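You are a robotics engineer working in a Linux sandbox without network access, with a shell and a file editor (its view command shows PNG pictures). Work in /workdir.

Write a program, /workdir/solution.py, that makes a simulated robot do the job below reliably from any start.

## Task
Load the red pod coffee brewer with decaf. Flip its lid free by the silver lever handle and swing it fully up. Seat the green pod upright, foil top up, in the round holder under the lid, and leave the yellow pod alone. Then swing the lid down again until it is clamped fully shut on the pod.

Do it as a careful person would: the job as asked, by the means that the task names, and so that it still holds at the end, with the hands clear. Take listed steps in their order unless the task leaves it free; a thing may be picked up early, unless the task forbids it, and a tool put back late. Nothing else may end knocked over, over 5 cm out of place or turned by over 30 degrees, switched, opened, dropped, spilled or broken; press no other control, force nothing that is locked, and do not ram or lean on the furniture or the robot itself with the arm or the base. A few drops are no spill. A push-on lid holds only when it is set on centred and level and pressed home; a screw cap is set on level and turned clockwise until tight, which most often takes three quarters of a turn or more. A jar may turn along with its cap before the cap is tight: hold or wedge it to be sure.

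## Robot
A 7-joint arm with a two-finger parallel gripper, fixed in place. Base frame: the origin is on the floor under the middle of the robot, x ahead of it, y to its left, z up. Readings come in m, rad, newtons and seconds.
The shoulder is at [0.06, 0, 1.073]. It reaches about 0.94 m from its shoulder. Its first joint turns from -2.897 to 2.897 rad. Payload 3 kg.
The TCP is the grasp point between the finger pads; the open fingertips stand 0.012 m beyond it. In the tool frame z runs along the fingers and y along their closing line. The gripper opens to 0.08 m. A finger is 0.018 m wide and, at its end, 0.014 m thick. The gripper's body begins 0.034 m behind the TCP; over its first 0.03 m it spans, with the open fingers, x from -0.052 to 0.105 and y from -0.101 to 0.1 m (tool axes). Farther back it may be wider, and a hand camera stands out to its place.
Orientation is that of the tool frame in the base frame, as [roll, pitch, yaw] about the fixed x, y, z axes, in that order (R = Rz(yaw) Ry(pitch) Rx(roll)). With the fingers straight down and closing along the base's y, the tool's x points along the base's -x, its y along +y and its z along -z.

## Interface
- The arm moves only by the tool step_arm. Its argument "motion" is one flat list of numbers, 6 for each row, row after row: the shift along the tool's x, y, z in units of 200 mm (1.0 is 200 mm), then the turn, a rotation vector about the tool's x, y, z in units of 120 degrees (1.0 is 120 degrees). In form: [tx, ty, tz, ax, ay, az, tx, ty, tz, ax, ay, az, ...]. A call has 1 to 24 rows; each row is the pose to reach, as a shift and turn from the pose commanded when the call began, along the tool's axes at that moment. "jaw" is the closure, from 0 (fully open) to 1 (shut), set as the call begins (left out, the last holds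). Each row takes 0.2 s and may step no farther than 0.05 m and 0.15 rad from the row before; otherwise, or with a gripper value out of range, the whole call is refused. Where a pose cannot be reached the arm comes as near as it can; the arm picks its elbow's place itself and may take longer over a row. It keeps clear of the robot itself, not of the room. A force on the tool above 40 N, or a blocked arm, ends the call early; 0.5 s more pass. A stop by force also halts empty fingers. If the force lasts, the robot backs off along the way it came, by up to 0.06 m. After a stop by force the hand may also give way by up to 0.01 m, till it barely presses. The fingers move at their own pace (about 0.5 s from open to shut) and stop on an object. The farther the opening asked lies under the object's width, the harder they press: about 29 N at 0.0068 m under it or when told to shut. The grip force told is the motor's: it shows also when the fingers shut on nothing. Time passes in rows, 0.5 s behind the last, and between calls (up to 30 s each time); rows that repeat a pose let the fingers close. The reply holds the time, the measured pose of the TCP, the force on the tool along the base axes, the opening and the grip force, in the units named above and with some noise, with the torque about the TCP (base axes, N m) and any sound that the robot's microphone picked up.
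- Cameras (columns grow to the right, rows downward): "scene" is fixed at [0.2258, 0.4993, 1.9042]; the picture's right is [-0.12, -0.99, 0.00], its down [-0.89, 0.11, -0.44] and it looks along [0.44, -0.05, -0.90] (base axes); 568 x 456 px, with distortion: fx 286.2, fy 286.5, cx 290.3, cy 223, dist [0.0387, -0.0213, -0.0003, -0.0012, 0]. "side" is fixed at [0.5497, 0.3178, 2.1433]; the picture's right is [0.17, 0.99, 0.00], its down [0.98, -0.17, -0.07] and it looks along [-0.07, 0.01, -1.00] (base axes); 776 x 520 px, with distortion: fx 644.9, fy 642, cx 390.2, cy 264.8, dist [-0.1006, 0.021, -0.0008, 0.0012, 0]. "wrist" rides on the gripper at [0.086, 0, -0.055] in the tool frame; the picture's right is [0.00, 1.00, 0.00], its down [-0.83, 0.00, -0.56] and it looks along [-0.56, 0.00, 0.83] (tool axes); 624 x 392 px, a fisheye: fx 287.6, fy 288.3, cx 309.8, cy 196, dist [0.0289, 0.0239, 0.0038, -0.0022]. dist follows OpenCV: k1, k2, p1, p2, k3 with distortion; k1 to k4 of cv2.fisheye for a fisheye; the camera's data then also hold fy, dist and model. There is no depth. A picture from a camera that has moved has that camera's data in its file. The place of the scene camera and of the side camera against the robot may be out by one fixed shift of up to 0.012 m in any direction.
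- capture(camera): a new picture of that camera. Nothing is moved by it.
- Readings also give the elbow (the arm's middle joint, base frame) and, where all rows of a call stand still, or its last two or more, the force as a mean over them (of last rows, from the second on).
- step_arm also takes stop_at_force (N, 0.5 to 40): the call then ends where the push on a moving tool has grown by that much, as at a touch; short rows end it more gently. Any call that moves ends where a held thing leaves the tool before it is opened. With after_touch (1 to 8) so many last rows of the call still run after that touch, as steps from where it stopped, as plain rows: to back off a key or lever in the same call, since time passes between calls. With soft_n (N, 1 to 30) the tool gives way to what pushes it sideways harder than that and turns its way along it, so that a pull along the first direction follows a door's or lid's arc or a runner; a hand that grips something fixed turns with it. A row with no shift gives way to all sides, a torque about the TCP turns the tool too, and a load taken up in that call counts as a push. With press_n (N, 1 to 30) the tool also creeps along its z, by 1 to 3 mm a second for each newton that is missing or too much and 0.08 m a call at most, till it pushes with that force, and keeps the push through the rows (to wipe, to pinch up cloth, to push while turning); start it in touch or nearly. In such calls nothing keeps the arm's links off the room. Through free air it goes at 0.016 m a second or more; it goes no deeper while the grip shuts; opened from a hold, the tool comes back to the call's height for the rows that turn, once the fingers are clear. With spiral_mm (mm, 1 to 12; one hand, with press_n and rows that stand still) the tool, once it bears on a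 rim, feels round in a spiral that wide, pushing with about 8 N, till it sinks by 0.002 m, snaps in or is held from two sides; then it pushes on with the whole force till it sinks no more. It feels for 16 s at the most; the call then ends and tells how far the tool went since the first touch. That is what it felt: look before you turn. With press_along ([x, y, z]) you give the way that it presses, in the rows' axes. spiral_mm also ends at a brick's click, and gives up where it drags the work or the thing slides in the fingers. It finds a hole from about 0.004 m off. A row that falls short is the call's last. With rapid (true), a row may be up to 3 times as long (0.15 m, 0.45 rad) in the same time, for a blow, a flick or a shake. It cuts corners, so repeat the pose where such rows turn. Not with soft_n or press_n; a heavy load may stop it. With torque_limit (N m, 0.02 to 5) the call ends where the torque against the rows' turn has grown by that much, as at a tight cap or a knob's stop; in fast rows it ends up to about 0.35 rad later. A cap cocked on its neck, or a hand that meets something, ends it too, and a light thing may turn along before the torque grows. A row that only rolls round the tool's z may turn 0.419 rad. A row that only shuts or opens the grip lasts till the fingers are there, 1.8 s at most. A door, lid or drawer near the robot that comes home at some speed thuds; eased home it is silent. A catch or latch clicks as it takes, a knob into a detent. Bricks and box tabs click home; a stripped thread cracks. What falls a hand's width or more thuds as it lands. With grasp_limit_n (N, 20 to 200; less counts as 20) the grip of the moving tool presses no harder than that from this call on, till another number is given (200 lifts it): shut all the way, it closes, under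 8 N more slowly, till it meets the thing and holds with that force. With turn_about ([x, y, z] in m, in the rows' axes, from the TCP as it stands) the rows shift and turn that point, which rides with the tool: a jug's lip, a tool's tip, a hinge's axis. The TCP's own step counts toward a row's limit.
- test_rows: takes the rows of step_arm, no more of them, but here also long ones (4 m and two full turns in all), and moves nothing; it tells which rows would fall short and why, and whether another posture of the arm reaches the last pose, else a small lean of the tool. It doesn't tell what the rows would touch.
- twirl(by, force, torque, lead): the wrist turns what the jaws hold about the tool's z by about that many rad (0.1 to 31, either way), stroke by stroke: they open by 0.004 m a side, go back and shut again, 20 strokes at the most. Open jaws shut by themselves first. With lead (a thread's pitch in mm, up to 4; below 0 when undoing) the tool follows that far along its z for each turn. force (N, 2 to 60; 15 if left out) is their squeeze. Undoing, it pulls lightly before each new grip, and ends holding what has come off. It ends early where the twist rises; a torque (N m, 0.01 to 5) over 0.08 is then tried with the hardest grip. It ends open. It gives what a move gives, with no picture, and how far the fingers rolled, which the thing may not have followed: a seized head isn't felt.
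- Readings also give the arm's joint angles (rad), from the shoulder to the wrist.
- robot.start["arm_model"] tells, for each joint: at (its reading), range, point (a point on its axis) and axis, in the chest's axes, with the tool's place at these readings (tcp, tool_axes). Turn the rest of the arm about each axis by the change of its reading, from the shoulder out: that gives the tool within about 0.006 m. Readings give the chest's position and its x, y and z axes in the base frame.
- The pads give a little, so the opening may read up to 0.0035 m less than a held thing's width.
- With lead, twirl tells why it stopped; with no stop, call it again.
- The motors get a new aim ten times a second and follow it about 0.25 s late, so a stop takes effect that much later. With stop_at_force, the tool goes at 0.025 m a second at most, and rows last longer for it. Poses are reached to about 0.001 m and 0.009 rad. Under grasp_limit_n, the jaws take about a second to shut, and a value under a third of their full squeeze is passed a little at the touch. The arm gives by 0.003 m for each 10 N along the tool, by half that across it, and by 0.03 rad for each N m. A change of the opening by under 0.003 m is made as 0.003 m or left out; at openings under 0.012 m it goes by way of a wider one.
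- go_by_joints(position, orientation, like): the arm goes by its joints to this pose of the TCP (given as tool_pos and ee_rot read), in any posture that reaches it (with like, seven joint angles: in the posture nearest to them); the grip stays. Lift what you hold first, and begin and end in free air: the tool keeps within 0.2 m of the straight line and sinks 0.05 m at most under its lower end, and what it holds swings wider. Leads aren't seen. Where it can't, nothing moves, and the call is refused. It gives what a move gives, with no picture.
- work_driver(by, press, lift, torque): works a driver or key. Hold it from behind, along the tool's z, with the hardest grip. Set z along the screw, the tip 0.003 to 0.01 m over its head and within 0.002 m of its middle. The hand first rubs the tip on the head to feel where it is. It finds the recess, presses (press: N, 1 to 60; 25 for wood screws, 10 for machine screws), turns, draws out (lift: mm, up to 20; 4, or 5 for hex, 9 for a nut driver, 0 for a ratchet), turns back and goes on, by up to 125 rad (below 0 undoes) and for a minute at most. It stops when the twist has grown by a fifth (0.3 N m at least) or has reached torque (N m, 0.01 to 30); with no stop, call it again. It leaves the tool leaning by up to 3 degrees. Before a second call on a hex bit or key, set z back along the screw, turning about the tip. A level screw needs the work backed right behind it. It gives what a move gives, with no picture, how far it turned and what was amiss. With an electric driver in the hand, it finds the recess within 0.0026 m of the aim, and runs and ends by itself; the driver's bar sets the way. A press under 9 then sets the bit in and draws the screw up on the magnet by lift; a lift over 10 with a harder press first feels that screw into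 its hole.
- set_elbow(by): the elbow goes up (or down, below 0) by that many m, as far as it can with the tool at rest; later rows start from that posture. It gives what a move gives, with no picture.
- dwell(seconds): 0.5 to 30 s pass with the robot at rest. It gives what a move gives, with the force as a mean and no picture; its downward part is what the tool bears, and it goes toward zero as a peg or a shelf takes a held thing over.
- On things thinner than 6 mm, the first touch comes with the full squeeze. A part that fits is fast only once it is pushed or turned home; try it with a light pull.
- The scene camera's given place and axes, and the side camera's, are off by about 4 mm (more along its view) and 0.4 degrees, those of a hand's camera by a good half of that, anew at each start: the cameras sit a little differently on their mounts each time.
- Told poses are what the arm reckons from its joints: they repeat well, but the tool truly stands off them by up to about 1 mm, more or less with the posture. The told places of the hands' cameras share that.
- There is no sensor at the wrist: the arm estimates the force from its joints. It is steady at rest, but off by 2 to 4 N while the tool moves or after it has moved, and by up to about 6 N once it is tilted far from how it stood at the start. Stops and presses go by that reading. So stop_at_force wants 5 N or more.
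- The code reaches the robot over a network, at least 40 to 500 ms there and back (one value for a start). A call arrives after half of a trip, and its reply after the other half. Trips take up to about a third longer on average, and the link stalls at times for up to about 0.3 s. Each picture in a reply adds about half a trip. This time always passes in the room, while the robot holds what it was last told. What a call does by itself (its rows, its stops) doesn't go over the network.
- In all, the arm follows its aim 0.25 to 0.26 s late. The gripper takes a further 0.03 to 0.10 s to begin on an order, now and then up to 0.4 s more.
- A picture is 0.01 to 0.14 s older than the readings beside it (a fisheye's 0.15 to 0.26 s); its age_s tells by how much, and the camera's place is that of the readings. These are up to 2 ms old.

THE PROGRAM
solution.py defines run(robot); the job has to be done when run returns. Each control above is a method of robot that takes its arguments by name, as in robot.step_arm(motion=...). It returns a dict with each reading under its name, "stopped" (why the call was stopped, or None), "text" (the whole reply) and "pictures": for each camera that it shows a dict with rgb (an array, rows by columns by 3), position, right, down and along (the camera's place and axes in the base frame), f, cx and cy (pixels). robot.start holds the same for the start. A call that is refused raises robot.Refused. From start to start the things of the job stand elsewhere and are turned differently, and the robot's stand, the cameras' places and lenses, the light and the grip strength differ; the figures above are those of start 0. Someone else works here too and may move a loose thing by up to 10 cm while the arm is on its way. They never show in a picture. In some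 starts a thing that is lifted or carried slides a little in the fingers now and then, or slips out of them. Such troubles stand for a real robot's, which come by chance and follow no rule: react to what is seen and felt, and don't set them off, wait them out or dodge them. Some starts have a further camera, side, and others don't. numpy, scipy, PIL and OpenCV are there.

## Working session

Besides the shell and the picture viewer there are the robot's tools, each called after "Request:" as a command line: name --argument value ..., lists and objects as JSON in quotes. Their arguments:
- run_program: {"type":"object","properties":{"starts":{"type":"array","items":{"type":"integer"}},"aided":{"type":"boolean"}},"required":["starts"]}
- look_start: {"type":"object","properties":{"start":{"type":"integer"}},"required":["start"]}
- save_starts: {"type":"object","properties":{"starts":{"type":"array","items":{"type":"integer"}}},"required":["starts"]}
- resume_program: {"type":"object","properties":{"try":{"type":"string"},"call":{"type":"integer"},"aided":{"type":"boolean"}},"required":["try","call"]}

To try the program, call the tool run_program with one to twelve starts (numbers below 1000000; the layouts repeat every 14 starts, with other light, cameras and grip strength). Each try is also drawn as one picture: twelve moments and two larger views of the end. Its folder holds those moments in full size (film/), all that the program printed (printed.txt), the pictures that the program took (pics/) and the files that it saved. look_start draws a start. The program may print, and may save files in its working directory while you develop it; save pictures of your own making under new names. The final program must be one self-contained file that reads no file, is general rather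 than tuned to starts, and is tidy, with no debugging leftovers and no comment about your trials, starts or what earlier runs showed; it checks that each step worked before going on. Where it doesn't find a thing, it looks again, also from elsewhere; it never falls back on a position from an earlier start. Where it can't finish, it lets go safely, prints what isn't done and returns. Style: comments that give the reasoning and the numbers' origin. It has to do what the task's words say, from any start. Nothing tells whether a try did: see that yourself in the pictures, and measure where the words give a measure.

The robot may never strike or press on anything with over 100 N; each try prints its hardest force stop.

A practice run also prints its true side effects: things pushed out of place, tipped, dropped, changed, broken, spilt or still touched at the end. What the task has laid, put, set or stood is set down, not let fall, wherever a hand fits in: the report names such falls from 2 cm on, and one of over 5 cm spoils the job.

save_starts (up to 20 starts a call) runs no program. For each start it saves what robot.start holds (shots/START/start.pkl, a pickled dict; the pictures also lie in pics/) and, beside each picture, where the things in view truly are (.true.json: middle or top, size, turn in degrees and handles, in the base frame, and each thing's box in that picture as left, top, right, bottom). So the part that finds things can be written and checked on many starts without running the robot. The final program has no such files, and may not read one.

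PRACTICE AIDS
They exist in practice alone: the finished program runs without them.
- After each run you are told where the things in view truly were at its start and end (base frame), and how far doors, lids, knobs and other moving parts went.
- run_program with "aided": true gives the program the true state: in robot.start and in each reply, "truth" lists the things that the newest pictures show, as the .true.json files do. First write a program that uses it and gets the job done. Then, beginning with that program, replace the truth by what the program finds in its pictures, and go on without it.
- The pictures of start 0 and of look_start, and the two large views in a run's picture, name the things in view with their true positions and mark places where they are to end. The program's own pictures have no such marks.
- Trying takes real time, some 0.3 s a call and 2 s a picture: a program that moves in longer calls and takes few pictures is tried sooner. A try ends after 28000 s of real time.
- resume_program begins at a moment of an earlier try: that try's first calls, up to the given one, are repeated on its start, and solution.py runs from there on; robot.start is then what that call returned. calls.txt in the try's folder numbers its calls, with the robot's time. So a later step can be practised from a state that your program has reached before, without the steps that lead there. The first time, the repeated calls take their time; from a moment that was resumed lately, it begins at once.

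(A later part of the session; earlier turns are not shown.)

Request:
run_program --starts '[14,16,19,21,22,24]'

```text
start 14: the program ran to its end; ended at 137 s after 53 calls; force stops 0; side effects: none; picture: runs/010_start14/film.png
truly, at the start (base frame, m): brewer lid middle [0.625, 0.378, 1.213], turned to -0.0 degrees (shut 0.0, open 95.0); decaf pod middle [0.473, 0.422, 0.92], turned -50.0 degrees; back window lock middle [0.631, -0.001, 1.573], turned to 0.0 degrees (shut 0.0, open 100.0)
truly, at the end (base frame, m): brewer lid middle [0.625, 0.378, 1.213], turned to -0.0 degrees (shut 0.0, open 95.0); decaf pod middle [0.629, 0.383, 1.201], turned -19.0 degrees; small cup button middle [0.702, 0.497, 1.214], slid to -0.0 (shut 0.0, open 0.004); large cup button middle [0.745, 0.455, 1.214], slid to -0.0 (shut 0.0, open 0.004); back window middle [0.638, 0.005, 1.315], slid to 0.0 (shut 0.0, open 0.36); back window lock middle [0.631, -0.001, 1.573], turned to 0.0 degrees (shut 0.0, open 100.0); pod coffee brewer middle [0.696, 0.448, 1.055], turned -45.0 degrees
truly, parts that move: brewer lid turns from 0 (shut) to 95 (open) degrees: -0 at the start, -0 to 95 on the way, -0 at the end; back window lock turns from 0 (shut) to 100 (open) degrees: 0 at the start, 0 to 0 on the way, 0 at the end; back window slides from 0 (shut) to 360 (open) mm: 0 at the start, 0 to 0 on the way, 0 at the end; small cup button slides from 0 (shut) to 4 (open) mm: -0 at the start, -0 to -0 on the way, -0 at the end; large cup button slides from 0 (shut) to 4 (open) mm: -0 at the start, -0 to -0 on the way, -0 at the end
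The lid is up, at 96.4 degrees.
The pod is seated, 0.7 mm from the middle.
The lid is shut, at 0.2 degrees.
The brewer is loaded with the decaf pod and shut.

start 16: the program ran to its end; ended at 125 s after 53 calls; force stops 0; side effects: none; picture: runs/010_start16/film.png
truly, at the start (base frame, m): brewer lid middle [0.275, 0.609, 1.213], turned to -0.0 degrees (shut 0.0, open 95.0); decaf pod middle [0.059, 0.567, 0.92], turned -147.0 degrees; brewer pod holder top [0.275, 0.616, 1.179], turned 0.0 degrees
truly, at the end (base frame, m): brewer lid middle [0.276, 0.609, 1.213], turned to -0.0 degrees (shut 0.0, open 95.0); decaf pod middle [0.275, 0.617, 1.201], turned -147.0 degrees; brewer pod holder top [0.276, 0.616, 1.179], turned 0.0 degrees; small cup button middle [0.245, 0.748, 1.214], slid to -0.0 (shut 0.0, open 0.004); large cup button middle [0.305, 0.748, 1.214], slid to -0.0 (shut 0.0, open 0.004); back window middle [0.548, 0.355, 1.315], slid to 0.0 (shut 0.0, open 0.36); back window lock middle [0.547, 0.345, 1.573], turned to 0.0 degrees (shut 0.0, open 100.0); pod coffee brewer middle [0.276, 0.709, 1.055], turned 0.0 degrees
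truly, parts that move: brewer lid turns from 0 (shut) to 95 (open) degrees: -0 at the start, -0 to 95 on the way, -0 at the end; back window slides from 0 (shut) to 360 (open) mm: 0 at the start, 0 to 0 on the way, 0 at the end; back window lock turns from 0 (shut) to 100 (open) degrees: 0 at the start, 0 to 0 on the way, 0 at the end; small cup button slides from 0 (shut) to 4 (open) mm: -0 at the start, -0 to -0 on the way, -0 at the end; large cup button slides from 0 (shut) to 4 (open) mm: -0 at the start, -0 to -0 on the way, -0 at the end
The lid is up, at 96.0 degrees.
The pod is seated, 0.8 mm from the middle.
The lid is shut, at 0.8 degrees.
The brewer is loaded with the decaf pod and shut.

start 19: the program ran to its end; ended at 117 s after 53 calls; force stops 0; side effects: none; picture: runs/010_start19/film.png
truly, at the start (base frame, m): brewer lid middle [0.709, -0.175, 1.213], turned to -0.0 degrees (shut 0.0, open 95.0); decaf pod middle [0.641, 0.152, 0.92], turned -45.0 degrees; back window lock middle [0.446, -0.447, 1.573], turned to 0.0 degrees (shut 0.0, open 100.0); back window middle [0.455, -0.448, 1.315], slid to 0.0 (shut 0.0, open 0.36)
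truly, at the end (base frame, m): brewer lid middle [0.709, -0.176, 1.213], turned to -0.0 degrees (shut 0.0, open 95.0); decaf pod middle [0.716, -0.176, 1.201], turned -45.0 degrees; small cup button middle [0.848, -0.145, 1.214], slid to -0.0 (shut 0.0, open 0.004); large cup button middle [0.848, -0.205, 1.214], slid to -0.0 (shut 0.0, open 0.004); back window middle [0.455, -0.448, 1.315], slid to 0.0 (shut 0.0, open 0.36); back window lock middle [0.446, -0.447, 1.573], turned to 0.0 degrees (shut 0.0, open 100.0); pod coffee brewer middle [0.809, -0.176, 1.055], turned -90.0 degrees
truly, parts that move: brewer lid turns from 0 (shut) to 95 (open) degrees: -0 at the start, -0 to 95 on the way, -0 at the end; back window lock turns from 0 (shut) to 100 (open) degrees: 0 at the start, 0 to 0 on the way, 0 at the end; back window slides from 0 (shut) to 360 (open) mm: 0 at the start, 0 to 0 on the way, 0 at the end; small cup button slides from 0 (shut) to 4 (open) mm: -0 at the start, -0 to -0 on the way, -0 at the end; large cup button slides from 0 (shut) to 4 (open) mm: -0 at the start, -0 to -0 on the way, -0 at the end
The lid is up, at 94.7 degrees.
The pod is seated, 0.5 mm from the middle.
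The lid is shut, at 0.7 degrees.
The brewer is loaded with the decaf pod and shut.

start 21: the program ran to its end; ended at 145 s after 64 calls; force stops 0; side effects: none; picture: runs/010_start21/film.png
truly, at the start (base frame, m): brewer lid middle [0.696, 0.166, 1.213], turned to -0.0 degrees (shut 0.0, open 95.0); decaf pod middle [0.462, 0.127, 0.92], turned 136.0 degrees; back window lock middle [0.702, -0.213, 1.573], turned to 0.0 degrees (shut 0.0, open 100.0)
truly, at the end (base frame, m): brewer lid middle [0.696, 0.166, 1.213], turned to -0.0 degrees (shut 0.0, open 95.0); decaf pod middle [0.699, 0.172, 1.201], turned 147.0 degrees; small cup button middle [0.773, 0.285, 1.214], slid to -0.0 (shut 0.0, open 0.004); large cup button middle [0.815, 0.243, 1.214], slid to -0.0 (shut 0.0, open 0.004); back window middle [0.709, -0.207, 1.315], slid to 0.0 (shut 0.0, open 0.36); back window lock middle [0.702, -0.213, 1.573], turned to 0.0 degrees (shut 0.0, open 100.0); pod coffee brewer middle [0.766, 0.236, 1.055], turned -45.0 degrees
truly, parts that move: brewer lid turns from 0 (shut) to 95 (open) degrees: -0 at the start, -0 to 95 on the way, -0 at the end; back window lock turns from 0 (shut) to 100 (open) degrees: 0 at the start, 0 to 0 on the way, 0 at the end; back window slides from 0 (shut) to 360 (open) mm: 0 at the start, 0 to 0 on the way, 0 at the end; small cup button slides from 0 (shut) to 4 (open) mm: -0 at the start, -0 to -0 on the way, -0 at the end; large cup button slides from 0 (shut) to 4 (open) mm: -0 at the start, -0 to -0 on the way, -0 at the end; corner drawer slides from 0 (shut) to 368 (open) mm: 0 at the start, 0 to 0 on the way, 0 at the end
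The lid is up, at 96.5 degrees.
The pod is seated, 2.4 mm from the middle.
The lid is shut, at 0.2 degrees.
The brewer is loaded with the decaf pod and shut.

start 22: the program ran to its end; ended at 131 s after 59 calls; force stops 0; side effects: none; picture: runs/010_start22/film.png
truly, at the start (base frame, m): brewer lid middle [0.59, 0.413, 1.213], turned to -0.0 degrees (shut 0.0, open 95.0); decaf pod middle [0.305, 0.436, 0.92], turned 4.0 degrees; brewer pod holder top [0.595, 0.418, 1.179], turned -45.0 degrees
truly, at the end (base frame, m): brewer lid middle [0.588, 0.411, 1.213], turned to -0.0 degrees (shut 0.0, open 95.0); decaf pod middle [0.594, 0.415, 1.201], turned -4.0 degrees; brewer pod holder top [0.593, 0.416, 1.179], turned -45.0 degrees; large cup button middle [0.707, 0.488, 1.214], slid to -0.0 (shut 0.0, open 0.004); small cup button middle [0.665, 0.53, 1.214], slid to -0.0 (shut 0.0, open 0.004); back window middle [0.603, 0.04, 1.315], slid to 0.0 (shut 0.0, open 0.36); back window lock middle [0.596, 0.034, 1.573], turned to 0.0 degrees (shut 0.0, open 100.0); pod coffee brewer middle [0.658, 0.482, 1.055], turned -45.0 degrees
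truly, parts that move: brewer lid turns from 0 (shut) to 95 (open) degrees: -0 at the start, -0 to 95 on the way, -0 at the end; back window slides from 0 (shut) to 360 (open) mm: 0 at the start, 0 to 0 on the way, 0 at the end; back window lock turns from 0 (shut) to 100 (open) degrees: 0 at the start, 0 to 0 on the way, 0 at the end; small cup button slides from 0 (shut) to 4 (open) mm: -0 at the start, -0 to -0 on the way, -0 at the end; large cup button slides from 0 (shut) to 4 (open) mm: -0 at the start, -0 to -0 on the way, -0 at the end; corner drawer slides from 0 (shut) to 368 (open) mm: 0 at the start, 0 to 0 on the way, 0 at the end
The lid is up, at 96.6 degrees.
The pod is no longer where it was seen.
The pod is seated, 1.7 mm from the middle.
The lid is shut, at 0.4 degrees.
The brewer is loaded with the decaf pod and shut.

start 24: the program ran to its end; ended at 114 s after 55 calls; force stops 0; side effects: none; picture: runs/010_start24/film.png
truly, at the start (base frame, m): brewer lid middle [0.625, 0.307, 1.213], turned to -0.0 degrees (shut 0.0, open 95.0); decaf pod middle [0.29, 0.281, 0.92], turned 134.0 degrees; brewer pod holder top [0.63, 0.312, 1.179], turned -45.0 degrees; back window middle [0.638, -0.066, 1.315], slid to 0.0 (shut 0.0, open 0.36)
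truly, at the end (base frame, m): brewer lid middle [0.626, 0.307, 1.213], turned to -0.0 degrees (shut 0.0, open 95.0); decaf pod middle [0.63, 0.311, 1.201], turned 45.0 degrees; brewer pod holder top [0.63, 0.311, 1.179], turned -45.0 degrees; small cup button middle [0.702, 0.426, 1.214], slid to -0.0 (shut 0.0, open 0.004); large cup button middle [0.745, 0.384, 1.214], slid to -0.0 (shut 0.0, open 0.004); back window middle [0.638, -0.066, 1.315], slid to 0.0 (shut 0.0, open 0.36); pod coffee brewer middle [0.696, 0.377, 1.055], turned -45.0 degrees
truly, parts that move: brewer lid turns from 0 (shut) to 95 (open) degrees: -0 at the start, -0 to 95 on the way, -0 at the end; back window slides from 0 (shut) to 360 (open) mm: 0 at the start, 0 to 0 on the way, 0 at the end; small cup button slides from 0 (shut) to 4 (open) mm: -0 at the start, -0 to -0 on the way, -0 at the end; large cup button slides from 0 (shut) to 4 (open) mm: -0 at the start, -0 to -0 on the way, -0 at the end
The lid is up, at 94.0 degrees.
The pod is seated, 0.8 mm from the middle.
The lid is shut, at 0.9 degrees.
The brewer is loaded with the decaf pod and shut.
```

```bash
cd /workdir && ls && ls runs | tail -30 && wc -l dev/main.py dev/tail.py && sed -n 1,420p dev/main.py
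```

```text
dev
pics
runs
shots
solution.py
start0
006_start10
006_start11
006_start12
006_start13
006_start15
006_start18
006_start21
006_start3
006_start5
006_start6
006_start8
006_start9
007_start3
008_start10
008_start11
008_start12
008_start13
008_start15
008_start18
008_start5
008_start6
008_start8
008_start9
009_start20
010_start14
010_start16
010_start19
010_start21
010_start22
010_start24
  878 dev/main.py
   32 dev/tail.py
  910 total
"""Load the red pod brewer with the green (decaf) pod.

1. Find the brewer by its red silhouette, then measure it from four close views.
2. Take the silver handle and swing the lid up about its hinge, to the stop.
3. Find the green foil, carry the pod to the holder, lower it to the touch and look that it
   sits. A pod that was moved, slid in the fingers or fell is found and taken again.
4. Swing the lid down by the handle until the catch takes, and look that it is shut.

Lengths are in m, angles in degrees unless marked. All is planned in the brewer's frame: the
origin is on the worktop under the holder, x runs to the brewer's back, y to the left, z up.
The sizes of the brewer, the pods and the hand were measured in calibrated pictures.
"""
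import copy
from collections import namedtuple

import cv2
import numpy as np
from scipy.optimize import least_squares
from scipy.spatial.transform import Rotation as Rot

UP = np.array([0.0, 0.0, 1.0])


class Trouble(Exception):
    """The job cannot go on safely."""


# ---------------------------------------------------------------------------------- shapes

def unit(v):
    return v / np.linalg.norm(v, axis=-1, keepdims=True)


def turn(axes, *angles):
    return Rot.from_euler(axes, angles if len(angles) > 1 else angles[0], degrees=True).as_matrix()


def ring(front, back, half_width, z, squareness=2):
    """Points round a level superellipse: squareness 2 is an ellipse, more is boxier."""
    t = np.linspace(0, 2 * np.pi, 32, endpoint=False)
    c, s = (np.sign(f) * abs(f) ** (2 / squareness) for f in (np.cos(t), np.sin(t)))
    return np.c_[(front + back + (back - front) * c) / 2, half_width * s, np.full(len(t), z)]


def disc(radius, z):
    return ring(-radius, radius, radius, z)


def block(low, high, spacing=1.0):
    """A grid of points that fills a box; with the default spacing, just its corners."""
    ticks = [np.linspace(a, b, int(np.ceil((b - a) / spacing)) + 1) for a, b in zip(low, high)]
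    return np.stack(np.meshgrid(*ticks), -1).reshape(-1, 3)


# The brewer, as convex solids: drip tray, column, head and the plate that bears the buttons.
BODY = [np.r_[ring(-0.067, 0.186, 0.088, 0, 3.5), ring(-0.067, 0.186, 0.088, 0.025, 3.5)],
        np.r_[ring(0.046, 0.182, 0.082, 0.02, 5), ring(0.046, 0.182, 0.082, 0.2, 5)],
        np.r_[ring(-0.051, 0.078, 0.077, 0.198, 3.5), ring(-0.054, 0.194, 0.088, 0.28, 3.5)],
        block((0.078, -0.08, 0.28), (0.178, 0.08, 0.308))]
MIDDLE = np.array([0.05, 0, 0.2])  # about the centroid of its silhouette
BUTTONS = [np.r_[disc(0.009, 0.3116), disc(0.009, 0.3173)] + (0.1314, y, 0) for y in (-0.03, 0.03)]
LID = np.r_[block((-0.0535, -0.068, 0.282), (0.06, 0.068, 0.326)),
            block((-0.0535, -0.069, 0.32), (0.0715, 0.069, 0.326)),
            block((-0.0525, -0.068, 0.32), (0.0705, 0.068, 0.3282)),
            block((-0.0505, -0.066, 0.32), (0.0685, 0.066, 0.329))]  # with its rounded edge
HINGE = np.array([0.074, 0, 0.326])
BAR = np.array([-0.084, 0, 0.3])  # middle of the handle's bar, lid shut
BAR_WIDTH = 0.0116
LID_OPEN = 95
HOLDER_RIM = disc(0.0308, 0.3014)
HOLDER_FLOOR = 0.2805
WORKTOP = 0.9  # the usual height of a worktop: only a first guess, the fit measures it

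# A pod, from the middle of its foil.
POD_HEIGHT = 0.0415
POD_RADIUS = 0.0235
FOIL = disc(0.0226, 0)
CUP = np.r_[disc(0.017, -0.042), disc(0.0214, -0.004)]
LYING = 80  # lean of a pod on its side: 90 less the taper from flange to foot

# How a pod can rest: foil's height, lean, whether that is known exactly, and the x and y range.
COUNTER, TRAY, DECK = ((-0.42, -0.22), (0.2, 0.42)), ((-0.07, -0.09), (0.04, 0.09)), \
    ((-0.06, -0.09), (0.06, 0.09))
RESTS = [(POD_HEIGHT, 0, True, COUNTER), (POD_RADIUS, LYING, True, COUNTER),
         (0.025 + POD_HEIGHT, 0, False, TRAY), (0.025 + POD_RADIUS, LYING, False, TRAY),
         (HOLDER_FLOOR + POD_HEIGHT, 0, False, DECK), (0.325, 35, False, DECK),
         (0.305, LYING, False, DECK)]

# What the hand must keep out of while the lid is up, as boxes.
WINDOW = -0.17
KEEP_OUT = [((-9, -9, -9), (9, 9, 0)),                      # worktop
            ((-9, -9, -9), (9, WINDOW, 9)),                 # window side of the corner
            ((0.07, -9, 0), (9, 9, 0.2)),                   # jar and cord along the wall
            ((-0.067, -0.088, 0), (0.2, 0.088, 0.025)),     # drip tray
            ((0.046, -0.088, 0), (0.3, 0.088, 0.28)),       # column and tank
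            ((-0.056, -0.088, 0.195), (0.2, 0.088, 0.28)),  # head
            ((-0.03, -0.03, 0.28), (0.03, 0.03, 0.301)),    # holder
            ((0.06, -0.088, 0.28), (0.2, 0.088, 0.5)),      # raised lid, buttons behind it
            ((0.032, 0.06, 0.35), (0.1, 0.07, 0.46)),       # the lid's side and front walls
            ((0.032, -0.07, 0.35), (0.1, -0.06, 0.46)),
            ((0.04, -0.07, 0.44), (0.1, 0.07, 0.46))]

# Openings. For the handle, the inner finger has to fit between the bar and the lid.
FOR_HANDLE, FOR_POD, OFF_POD = 0.024, 0.068, 0.062
GRIP_N = 20  # the gentlest squeeze there is: the pod is a thin cup

# The hand as points in the tool frame: fingers, their links, palm, camera and wrist.
FINGER = np.r_[block((-0.009, 0.034, -0.012), (0.009, 0.048, 0.012), 0.02),
               block((-0.012, 0.04, -0.034), (0.012, 0.07, -0.014), 0.02)]
HAND = np.r_[FINGER, FINGER * (1, -1, 1),
             block((-0.032, -0.101, -0.1), (0.032, 0.101, -0.034), 0.03),
             block((-0.052, -0.025, -0.08), (0.105, 0.025, -0.034), 0.025),
             block((-0.045, -0.045, -0.27), (0.045, 0.045, -0.1), 0.045)]

POD_TILT = 22  # the hand leans back this much at the holder, to clear the raised lid
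TILT_RANGE = (-35, 30)  # beyond these, palm or camera reach the worktop before the pod does
GRIP_DEPTH = 0.006  # the flange lies on the pads and the fingertips stay over the holder's rim
HOVER = 0.065  # so high over a grasp, a held pod passes over a standing one
CRUISE = 0.36  # height for turning the hand, where the wrist is well bent
FRONT = -0.17  # from this x on the hand can rise past the brewer's head at any heading


def attitude(heading, tilt, roll=0):
    """Fingers down, leant by tilt towards the heading; without roll the camera trails."""
    return turn('ZY', heading, -tilt) @ np.diag([-1.0, 1, -1]) @ turn('Z', roll)


def pose(x, y, z, heading, tilt, roll=0):
    return np.array([x, y, z], float), attitude(heading, tilt, roll)


def with_lid(points, angle):
    """Where points of the shut lid are when it is raised by this angle."""
    return (points - HINGE) @ turn('Y', angle).T + HINGE


def at_handle(angle, back=0.002):
    """The grasp across the handle's bar. The round bar rolls between the pads, so the hand
    keeps nearly one attitude: more tilt straightens the wrist, less meets the raised lid."""
    axes = attitude(0, 45 + 10 * angle / LID_OPEN, 90)
    return with_lid(BAR, angle) - back * axes[:, 2], axes


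# Three rolls and two tilts let the fit tell the camera's mounting error from the brewer's place.
BREWER_VIEWS = [pose(-0.06, 0, 0.45, 0, 10), pose(-0.07, 0.02, 0.44, 0, 12, -70),
                pose(-0.07, -0.02, 0.44, 0, 12, 90), pose(-0.12, 0, 0.41, 0, 45, 90)]
LID_VIEW = pose(-0.12, 0, 0.5, 0, 20, 90)  # clear of the lid at every angle
HOLDER_VIEW = (-0.045, 0, 0.425), 0, 15  # position, heading, tilt
# The worktop from four sides, because a pod that lies shows its foil to one side only.
COUNTER_VIEWS = [((-0.22, 0.15, 0.36), 0, -10), ((-0.18, 0.22, 0.38), -90, 0),
                 ((-0.2, 0.03, 0.38), 80, -10), ((-0.1, 0.2, 0.38), 170, -10)]


# ---------------------------------------------------------------------------------- seeing

class View:
    """A picture with its camera. Each colour is a mask, and a level that falls across its edge;
    the levels are linear in the channels, so that blur does not shift an edge."""

    def __init__(self, picture):
        self.eye = np.array(picture['position'], float)
        self.axes = np.array([picture[k] for k in ('right', 'down', 'along')], float)
        self.focal = np.array([picture['f'], picture.get('fy', picture['f'])])
        self.centre = np.array([picture['cx'], picture['cy']])
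        self.dist = np.array(picture.get('dist', [0] * 5), float)
        self.fisheye = picture.get('model') == 'fisheye'
        r, g, b = cv2.split(cv2.GaussianBlur(picture['rgb'].astype(np.float32), (0, 0), 0.8))
        total = r + g + b + 20  # the 20 keeps the grain of dark areas from counting as colour
        hue = (r + b - 2 * g) / total  # brewer 0.3 to 0.5, greys 0, green foil -0.4
        colours = {'red': (hue > 0.18, 0.5 * r - g),
                   'not red': (hue < 0.18, g - 0.5 * r),
                   'green': (hue < -0.15, g - r),
                   'yellow': (((r - b) / total > 0.26) & (g > 0.55 * r), r - b),
                   'pale': ((hue < 0.1) & (g > 0.3 * np.percentile(g, 90)), g)}
        self.colours = {k: (mask.astype(np.uint8), level) for k, (mask, level) in colours.items()}

    def within(self, place, mount=np.zeros(6)):
        """This view in the frame at place (x, y, z, yaw), with the camera's mounting error
        (shift, and turn in rad, along its own axes) put right."""
        view, frame = copy.copy(self), turn('Z', place[3])
        view.eye = (self.eye + mount[:3] @ self.axes - place[:3]) @ frame
        view.axes = Rot.from_rotvec(mount[3:]).as_matrix().T @ self.axes @ frame
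        return view

    def project(self, points):
        x, y, z = ((np.atleast_2d(points) - self.eye) @ self.axes.T).T
        k = self.dist
        if self.fisheye:
            r = np.hypot(x, y) + 1e-12
            t = np.arctan2(r, z)
            scale = t * np.polyval([*k[3::-1], 1], t * t) / r
            flat = np.c_[x * scale, y * scale]
        else:
            a, b = x / z, y / z
            q = a * a + b * b
            scale = np.polyval([k[4], k[1], k[0], 1], q)
            flat = np.c_[a * scale + 2 * k[2] * a * b + k[3] * (q + 2 * a * a),
                         b * scale + 2 * k[3] * a * b + k[2] * (q + 2 * b * b)]
        return flat * self.focal + self.centre

    def ray(self, pixel):
        flat = np.zeros(2)
        for _ in range(8):
            t = np.linalg.norm(flat) if self.fisheye else 0
            ray = np.r_[flat * np.sinc(t / np.pi), np.cos(t)] @ self.axes
            flat += (pixel - self.project(self.eye + ray)[0]) / self.focal
        return ray

    def blobs(self, colour, least_area):
        """Convex outline and central ray of the largest patches of a colour that lie below."""
        mask = cv2.morphologyEx(self.colours[colour][0], cv2.MORPH_CLOSE, np.ones((5, 5), np.uint8))
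        patches = cv2.findContours(mask, cv2.RETR_EXTERNAL, cv2.CHAIN_APPROX_SIMPLE)[0]
        for patch in sorted(patches, key=cv2.contourArea, reverse=True)[:8]:
            hull = cv2.convexHull(patch).astype(np.float32)
            m = cv2.moments(hull)
            if m['m00'] >= least_area:
                ray = self.ray(np.array([m['m10'], m['m01']]) / m['m00'])
                if ray[2] < -0.1:
                    yield hull, ray

    def red_overlap(self, solids):
        """Intersection over union of the solids' silhouette and the red of the picture."""
        red = self.colours['red'][0]
        drawn = np.zeros_like(red)
        for solid in solids:
            if (unit(solid - self.eye) @ self.axes[2]).min() > 0.3:  # else far out of the picture
                corners = np.round(16 * self.project(solid)).astype(np.int32)
                cv2.fillConvexPoly(drawn, cv2.convexHull(corners), 1, shift=4)
        return cv2.countNonZero(drawn & red) / (cv2.countNonZero(drawn | red) + 1)


OUTLINE_POINTS = 64


def outline(eye, solid):
    """Points spread evenly along a convex solid's outline, as weights of its corners."""
    rays = solid - eye
    ahead = unit(rays.mean(0))
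    side = unit(np.cross(ahead, np.eye(3)[np.argmin(abs(ahead))]))
    flat = rays @ np.c_[side, np.cross(ahead, side)] / (rays @ ahead)[:, None]
    hull = cv2.convexHull(flat.astype(np.float32), returnPoints=False).ravel()
    hull = np.r_[hull, hull[0]]
    length = np.r_[0, np.cumsum(np.linalg.norm(np.diff(flat[hull], axis=0), axis=1))]
    spots = np.linspace(0, length[-1], OUTLINE_POINTS, endpoint=False)
    corner, share = np.divmod(np.interp(spots, length, np.arange(len(hull))), 1)
    picks = np.eye(len(solid))[hull]
    corner, share = corner.astype(int), share[:, None]
    return picks[corner] * (1 - share) + picks[corner + 1] * share


def find_edges(view, solid, colour, reach):
    """Search across the outline, within reach pixels, for the place where the colour ends."""
    weights = outline(view.eye, solid)
    pixels = view.project(weights @ solid)
    outward = unit(np.roll(pixels, -1, 0) - np.roll(pixels, 1, 0))[:, ::-1] * (1, -1)
    steps = np.arange(-reach - 3, reach + 3.1, 0.5)
    spots = (pixels[:, None] + steps[:, None] * outward[:, None]).astype(np.float32)
    mask, level = (cv2.remap(m, spots, None, cv2.INTER_LINEAR, borderMode=cv2.BORDER_REPLICATE)
                   for m in view.colours[colour])
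    # At an edge the colour is there 3 px inside and gone 3 px outside, and the level falls most.
    ends = (mask[:, :-12] > mask[:, 12:]) & ((spots >= 0) & (
        spots < view.colours[colour][0].shape[::-1])).all((1, 2))[:, None]
    fall = level[:, 4:-8] - level[:, 8:-4]
    best = np.clip(np.argmax(fall * ends, 1), 1, fall.shape[1] - 2)
    row = np.arange(len(best))
    before, peak, after = (fall[row, best + k] for k in (-1, 0, 1))
    found = ends[row, best] & (peak > 3) & (peak >= before) & (peak > after)
    shift = steps[best + 6] + 0.25 * (before - after) / np.where(found, before - 2 * peak + after, 1)
    return weights[found], outward[found], (pixels + shift[:, None] * outward)[found]


def fit_outlines(model, guess, spread, reaches):
    """Adjust the numbers of a model, which gives (view, solid, colour) for each part, until the
    outlines lie on the pictures' edges. spread is how far each guess may be out. Also returns,
    for each part, the share of its outline that has an edge within 1.5 px."""
    guess = values = np.array(guess, float)
    for reach in reaches:
        edges = [find_edges(*part, reach) for part in model(values)]

        def gaps(x):
            return [((view.project(weights @ solid) - seen) * outward).sum(1)
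                    for (view, solid, _), (weights, outward, seen) in zip(model(x), edges)]

        def misfit(x):
            # Far edges count less. The half is there because neighbours share their errors.
            gap = np.concatenate(gaps(x))
            return np.r_[0.5 * gap / (1 + (4 * gap / reach) ** 2) ** 0.25, (x - guess) / spread]

        values = least_squares(misfit, values, x_scale=spread, max_nfev=12).x
    return values, np.array([(abs(gap) < 1.5).sum() / OUTLINE_POINTS for gap in gaps(values)])


def brewer_overlap(views, place):
    return np.mean([view.within(place).red_overlap(BODY + [LID]) for view in views])


def fit_silhouette(views, place, steps):
    """Shift and turn the brewer, in ever finer steps, while its silhouettes match better."""
    best = brewer_overlap(views, place)
    for step in steps:
        moves = np.diag([step, step, step, 600 * step])  # a turn that shifts its ends as far
        moves = np.r_[moves, -moves]
        for _ in range(15):
            scores = [brewer_overlap(views, place + move) for move in moves]
            if max(scores) <= best:
                break
            best, place = max(scores), place + moves[np.argmax(scores)]
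    return best, place


def spot_brewer(views):
    """The brewer's rough place in the base frame, or None. It is tried behind every large red
    patch, with its front turned more or less to the robot."""
    guesses = []
    for view in views:
        for _, ray in view.blobs('red', 400):
            middle = view.eye + ray * (WORKTOP + MIDDLE[2] - view.eye[2]) / ray[2]
            bearing = np.degrees(np.arctan2(middle[1], middle[0]))
            if 0.3 < np.hypot(*middle[:2]) < 1.2:
                guesses += [np.r_[middle - turn('Z', yaw) @ MIDDLE, yaw]
                            for yaw in bearing + np.array([-60, -30, 0, 30, 60])]
    guesses.sort(key=lambda place: -brewer_overlap(views, place))
    fits = [fit_silhouette(views, place, (0.02, 0.01)) for place in guesses[:3]]
    if fits:
        place = max(fits, key=lambda fit: fit[0])[1]
        if max(brewer_overlap([view], place) for view in views) > 0.5:
            return place
    return None


class Pod(namedtuple('Pod', 'top axis')):
    """The middle of a pod's foil, and the direction from its foot to its foil."""

    @property
    def lean(self):
        return np.degrees(np.arccos(np.clip(self.axis[2], -1, 1)))

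    @property
    def facing(self):
        return np.degrees(np.arctan2(self.axis[1], self.axis[0]))

    @property
    def upright(self):
        return self.lean < 12

    def agrees(self, other):
        return (other is not None and np.linalg.norm(self.top - other.top) < 0.01
                and self.axis @ other.axis > 0.94)


def find_pod(view, colour):
    """The pod with a foil of this colour, or None. Each patch is compared with the foil in every
    way that a pod can rest; the best match must then have a foil's edge most of the way round."""
    guesses = []
    for hull, ray in view.blobs(colour, 60):
        for height, lean, exact, (low, high) in RESTS:
            top = view.eye + ray * (height - view.eye[2]) / ray[2]
            if height > view.eye[2] or (top[:2] < low).any() or (top[:2] > high).any():
                continue
            for facing in range(0, 360, 15) if lean else [0]:
                axes = turn('ZY', facing, lean)
                if axes[:, 2] @ ray < -0.1:
                    rim = cv2.convexHull(view.project(FOIL @ axes.T + top).astype(np.float32))
                    both = cv2.intersectConvexConvex(hull, rim)[0]
                    match = both / (cv2.contourArea(hull) + cv2.contourArea(rim) - both)
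                    # A slanted view cannot tell two leans apart; standing is the likelier.
                    guesses.append((match + 0.05 * (lean == 0), top, axes, exact))
    for match, top, axes, exact in sorted(guesses, key=lambda guess: -guess[0])[:3]:
        if match < 0.6:
            break
        height, tip = (0.0007, 0.02) if exact else (0.004, 0.15)
        x, shares = fit_outlines(
            lambda x: [(view, Rot.from_rotvec(x[3:]).apply(FOIL @ axes.T) + x[:3], colour)],
            np.r_[top, 0, 0, 0], np.array([0.02, 0.02, height, tip, tip, 0.3]), (6, 3, 3))
        if shares[0] > 0.6:
            return Pod(x[:3], Rot.from_rotvec(x[3:]).apply(axes[:, 2]))
    return None


# ---------------------------------------------------------------------------------- moving

def rows_along(start, way, step=0.035, angle=0.13):
    """Poses from start through the way's poses, at most step (m) and angle (rad) apart."""
    rows = []
    for (p, a), (q, b) in zip([start] + way, way):
        twist = Rot.from_matrix(a.T @ b).as_rotvec()
        n = int(np.ceil(max(np.linalg.norm(q - p) / step, np.linalg.norm(twist) / angle, 1)))
        rows += [(p + (q - p) * f, a @ Rot.from_rotvec(twist * f).as_matrix())
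                 for f in np.arange(1, n + 1) / n]
    return rows


def wrist_heading(heading):
    """The same heading, in the range through which the last joint can turn the hand."""
    return (heading + 135) % 360 - 135


class Arm:
    """The robot, with poses (position, axes) in the frame at self.place (x, y, z, yaw)."""

    def __init__(self, robot):
        self.robot, self.reply, self.place = robot, robot.start, np.zeros(4)
        self.heard_click = False
        model = robot.start['arm_model']
        chest = np.array(robot.start['chest position'])
        axes = np.array(robot.start['chest axes'])
        self.rest, self.limits = np.array(model['at']), np.array(model['range'])
        self.joints = list(zip(chest + model['point'] @ axes, unit(model['axis'] @ axes)))
        self.tool = chest + model['tcp'] @ axes, (model['tool_axes'] @ axes).T

    def local(self, position, axes=np.eye(3)):
        frame = turn('Z', self.place[3])
        return (position - self.place[:3]) @ frame, frame.T @ axes

    @property
    def pose(self):
        axes = Rot.from_euler('xyz', self.reply['ee_rot']).as_matrix()
        return self.local(np.array(self.reply['tool_pos']), axes)

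    @property
```

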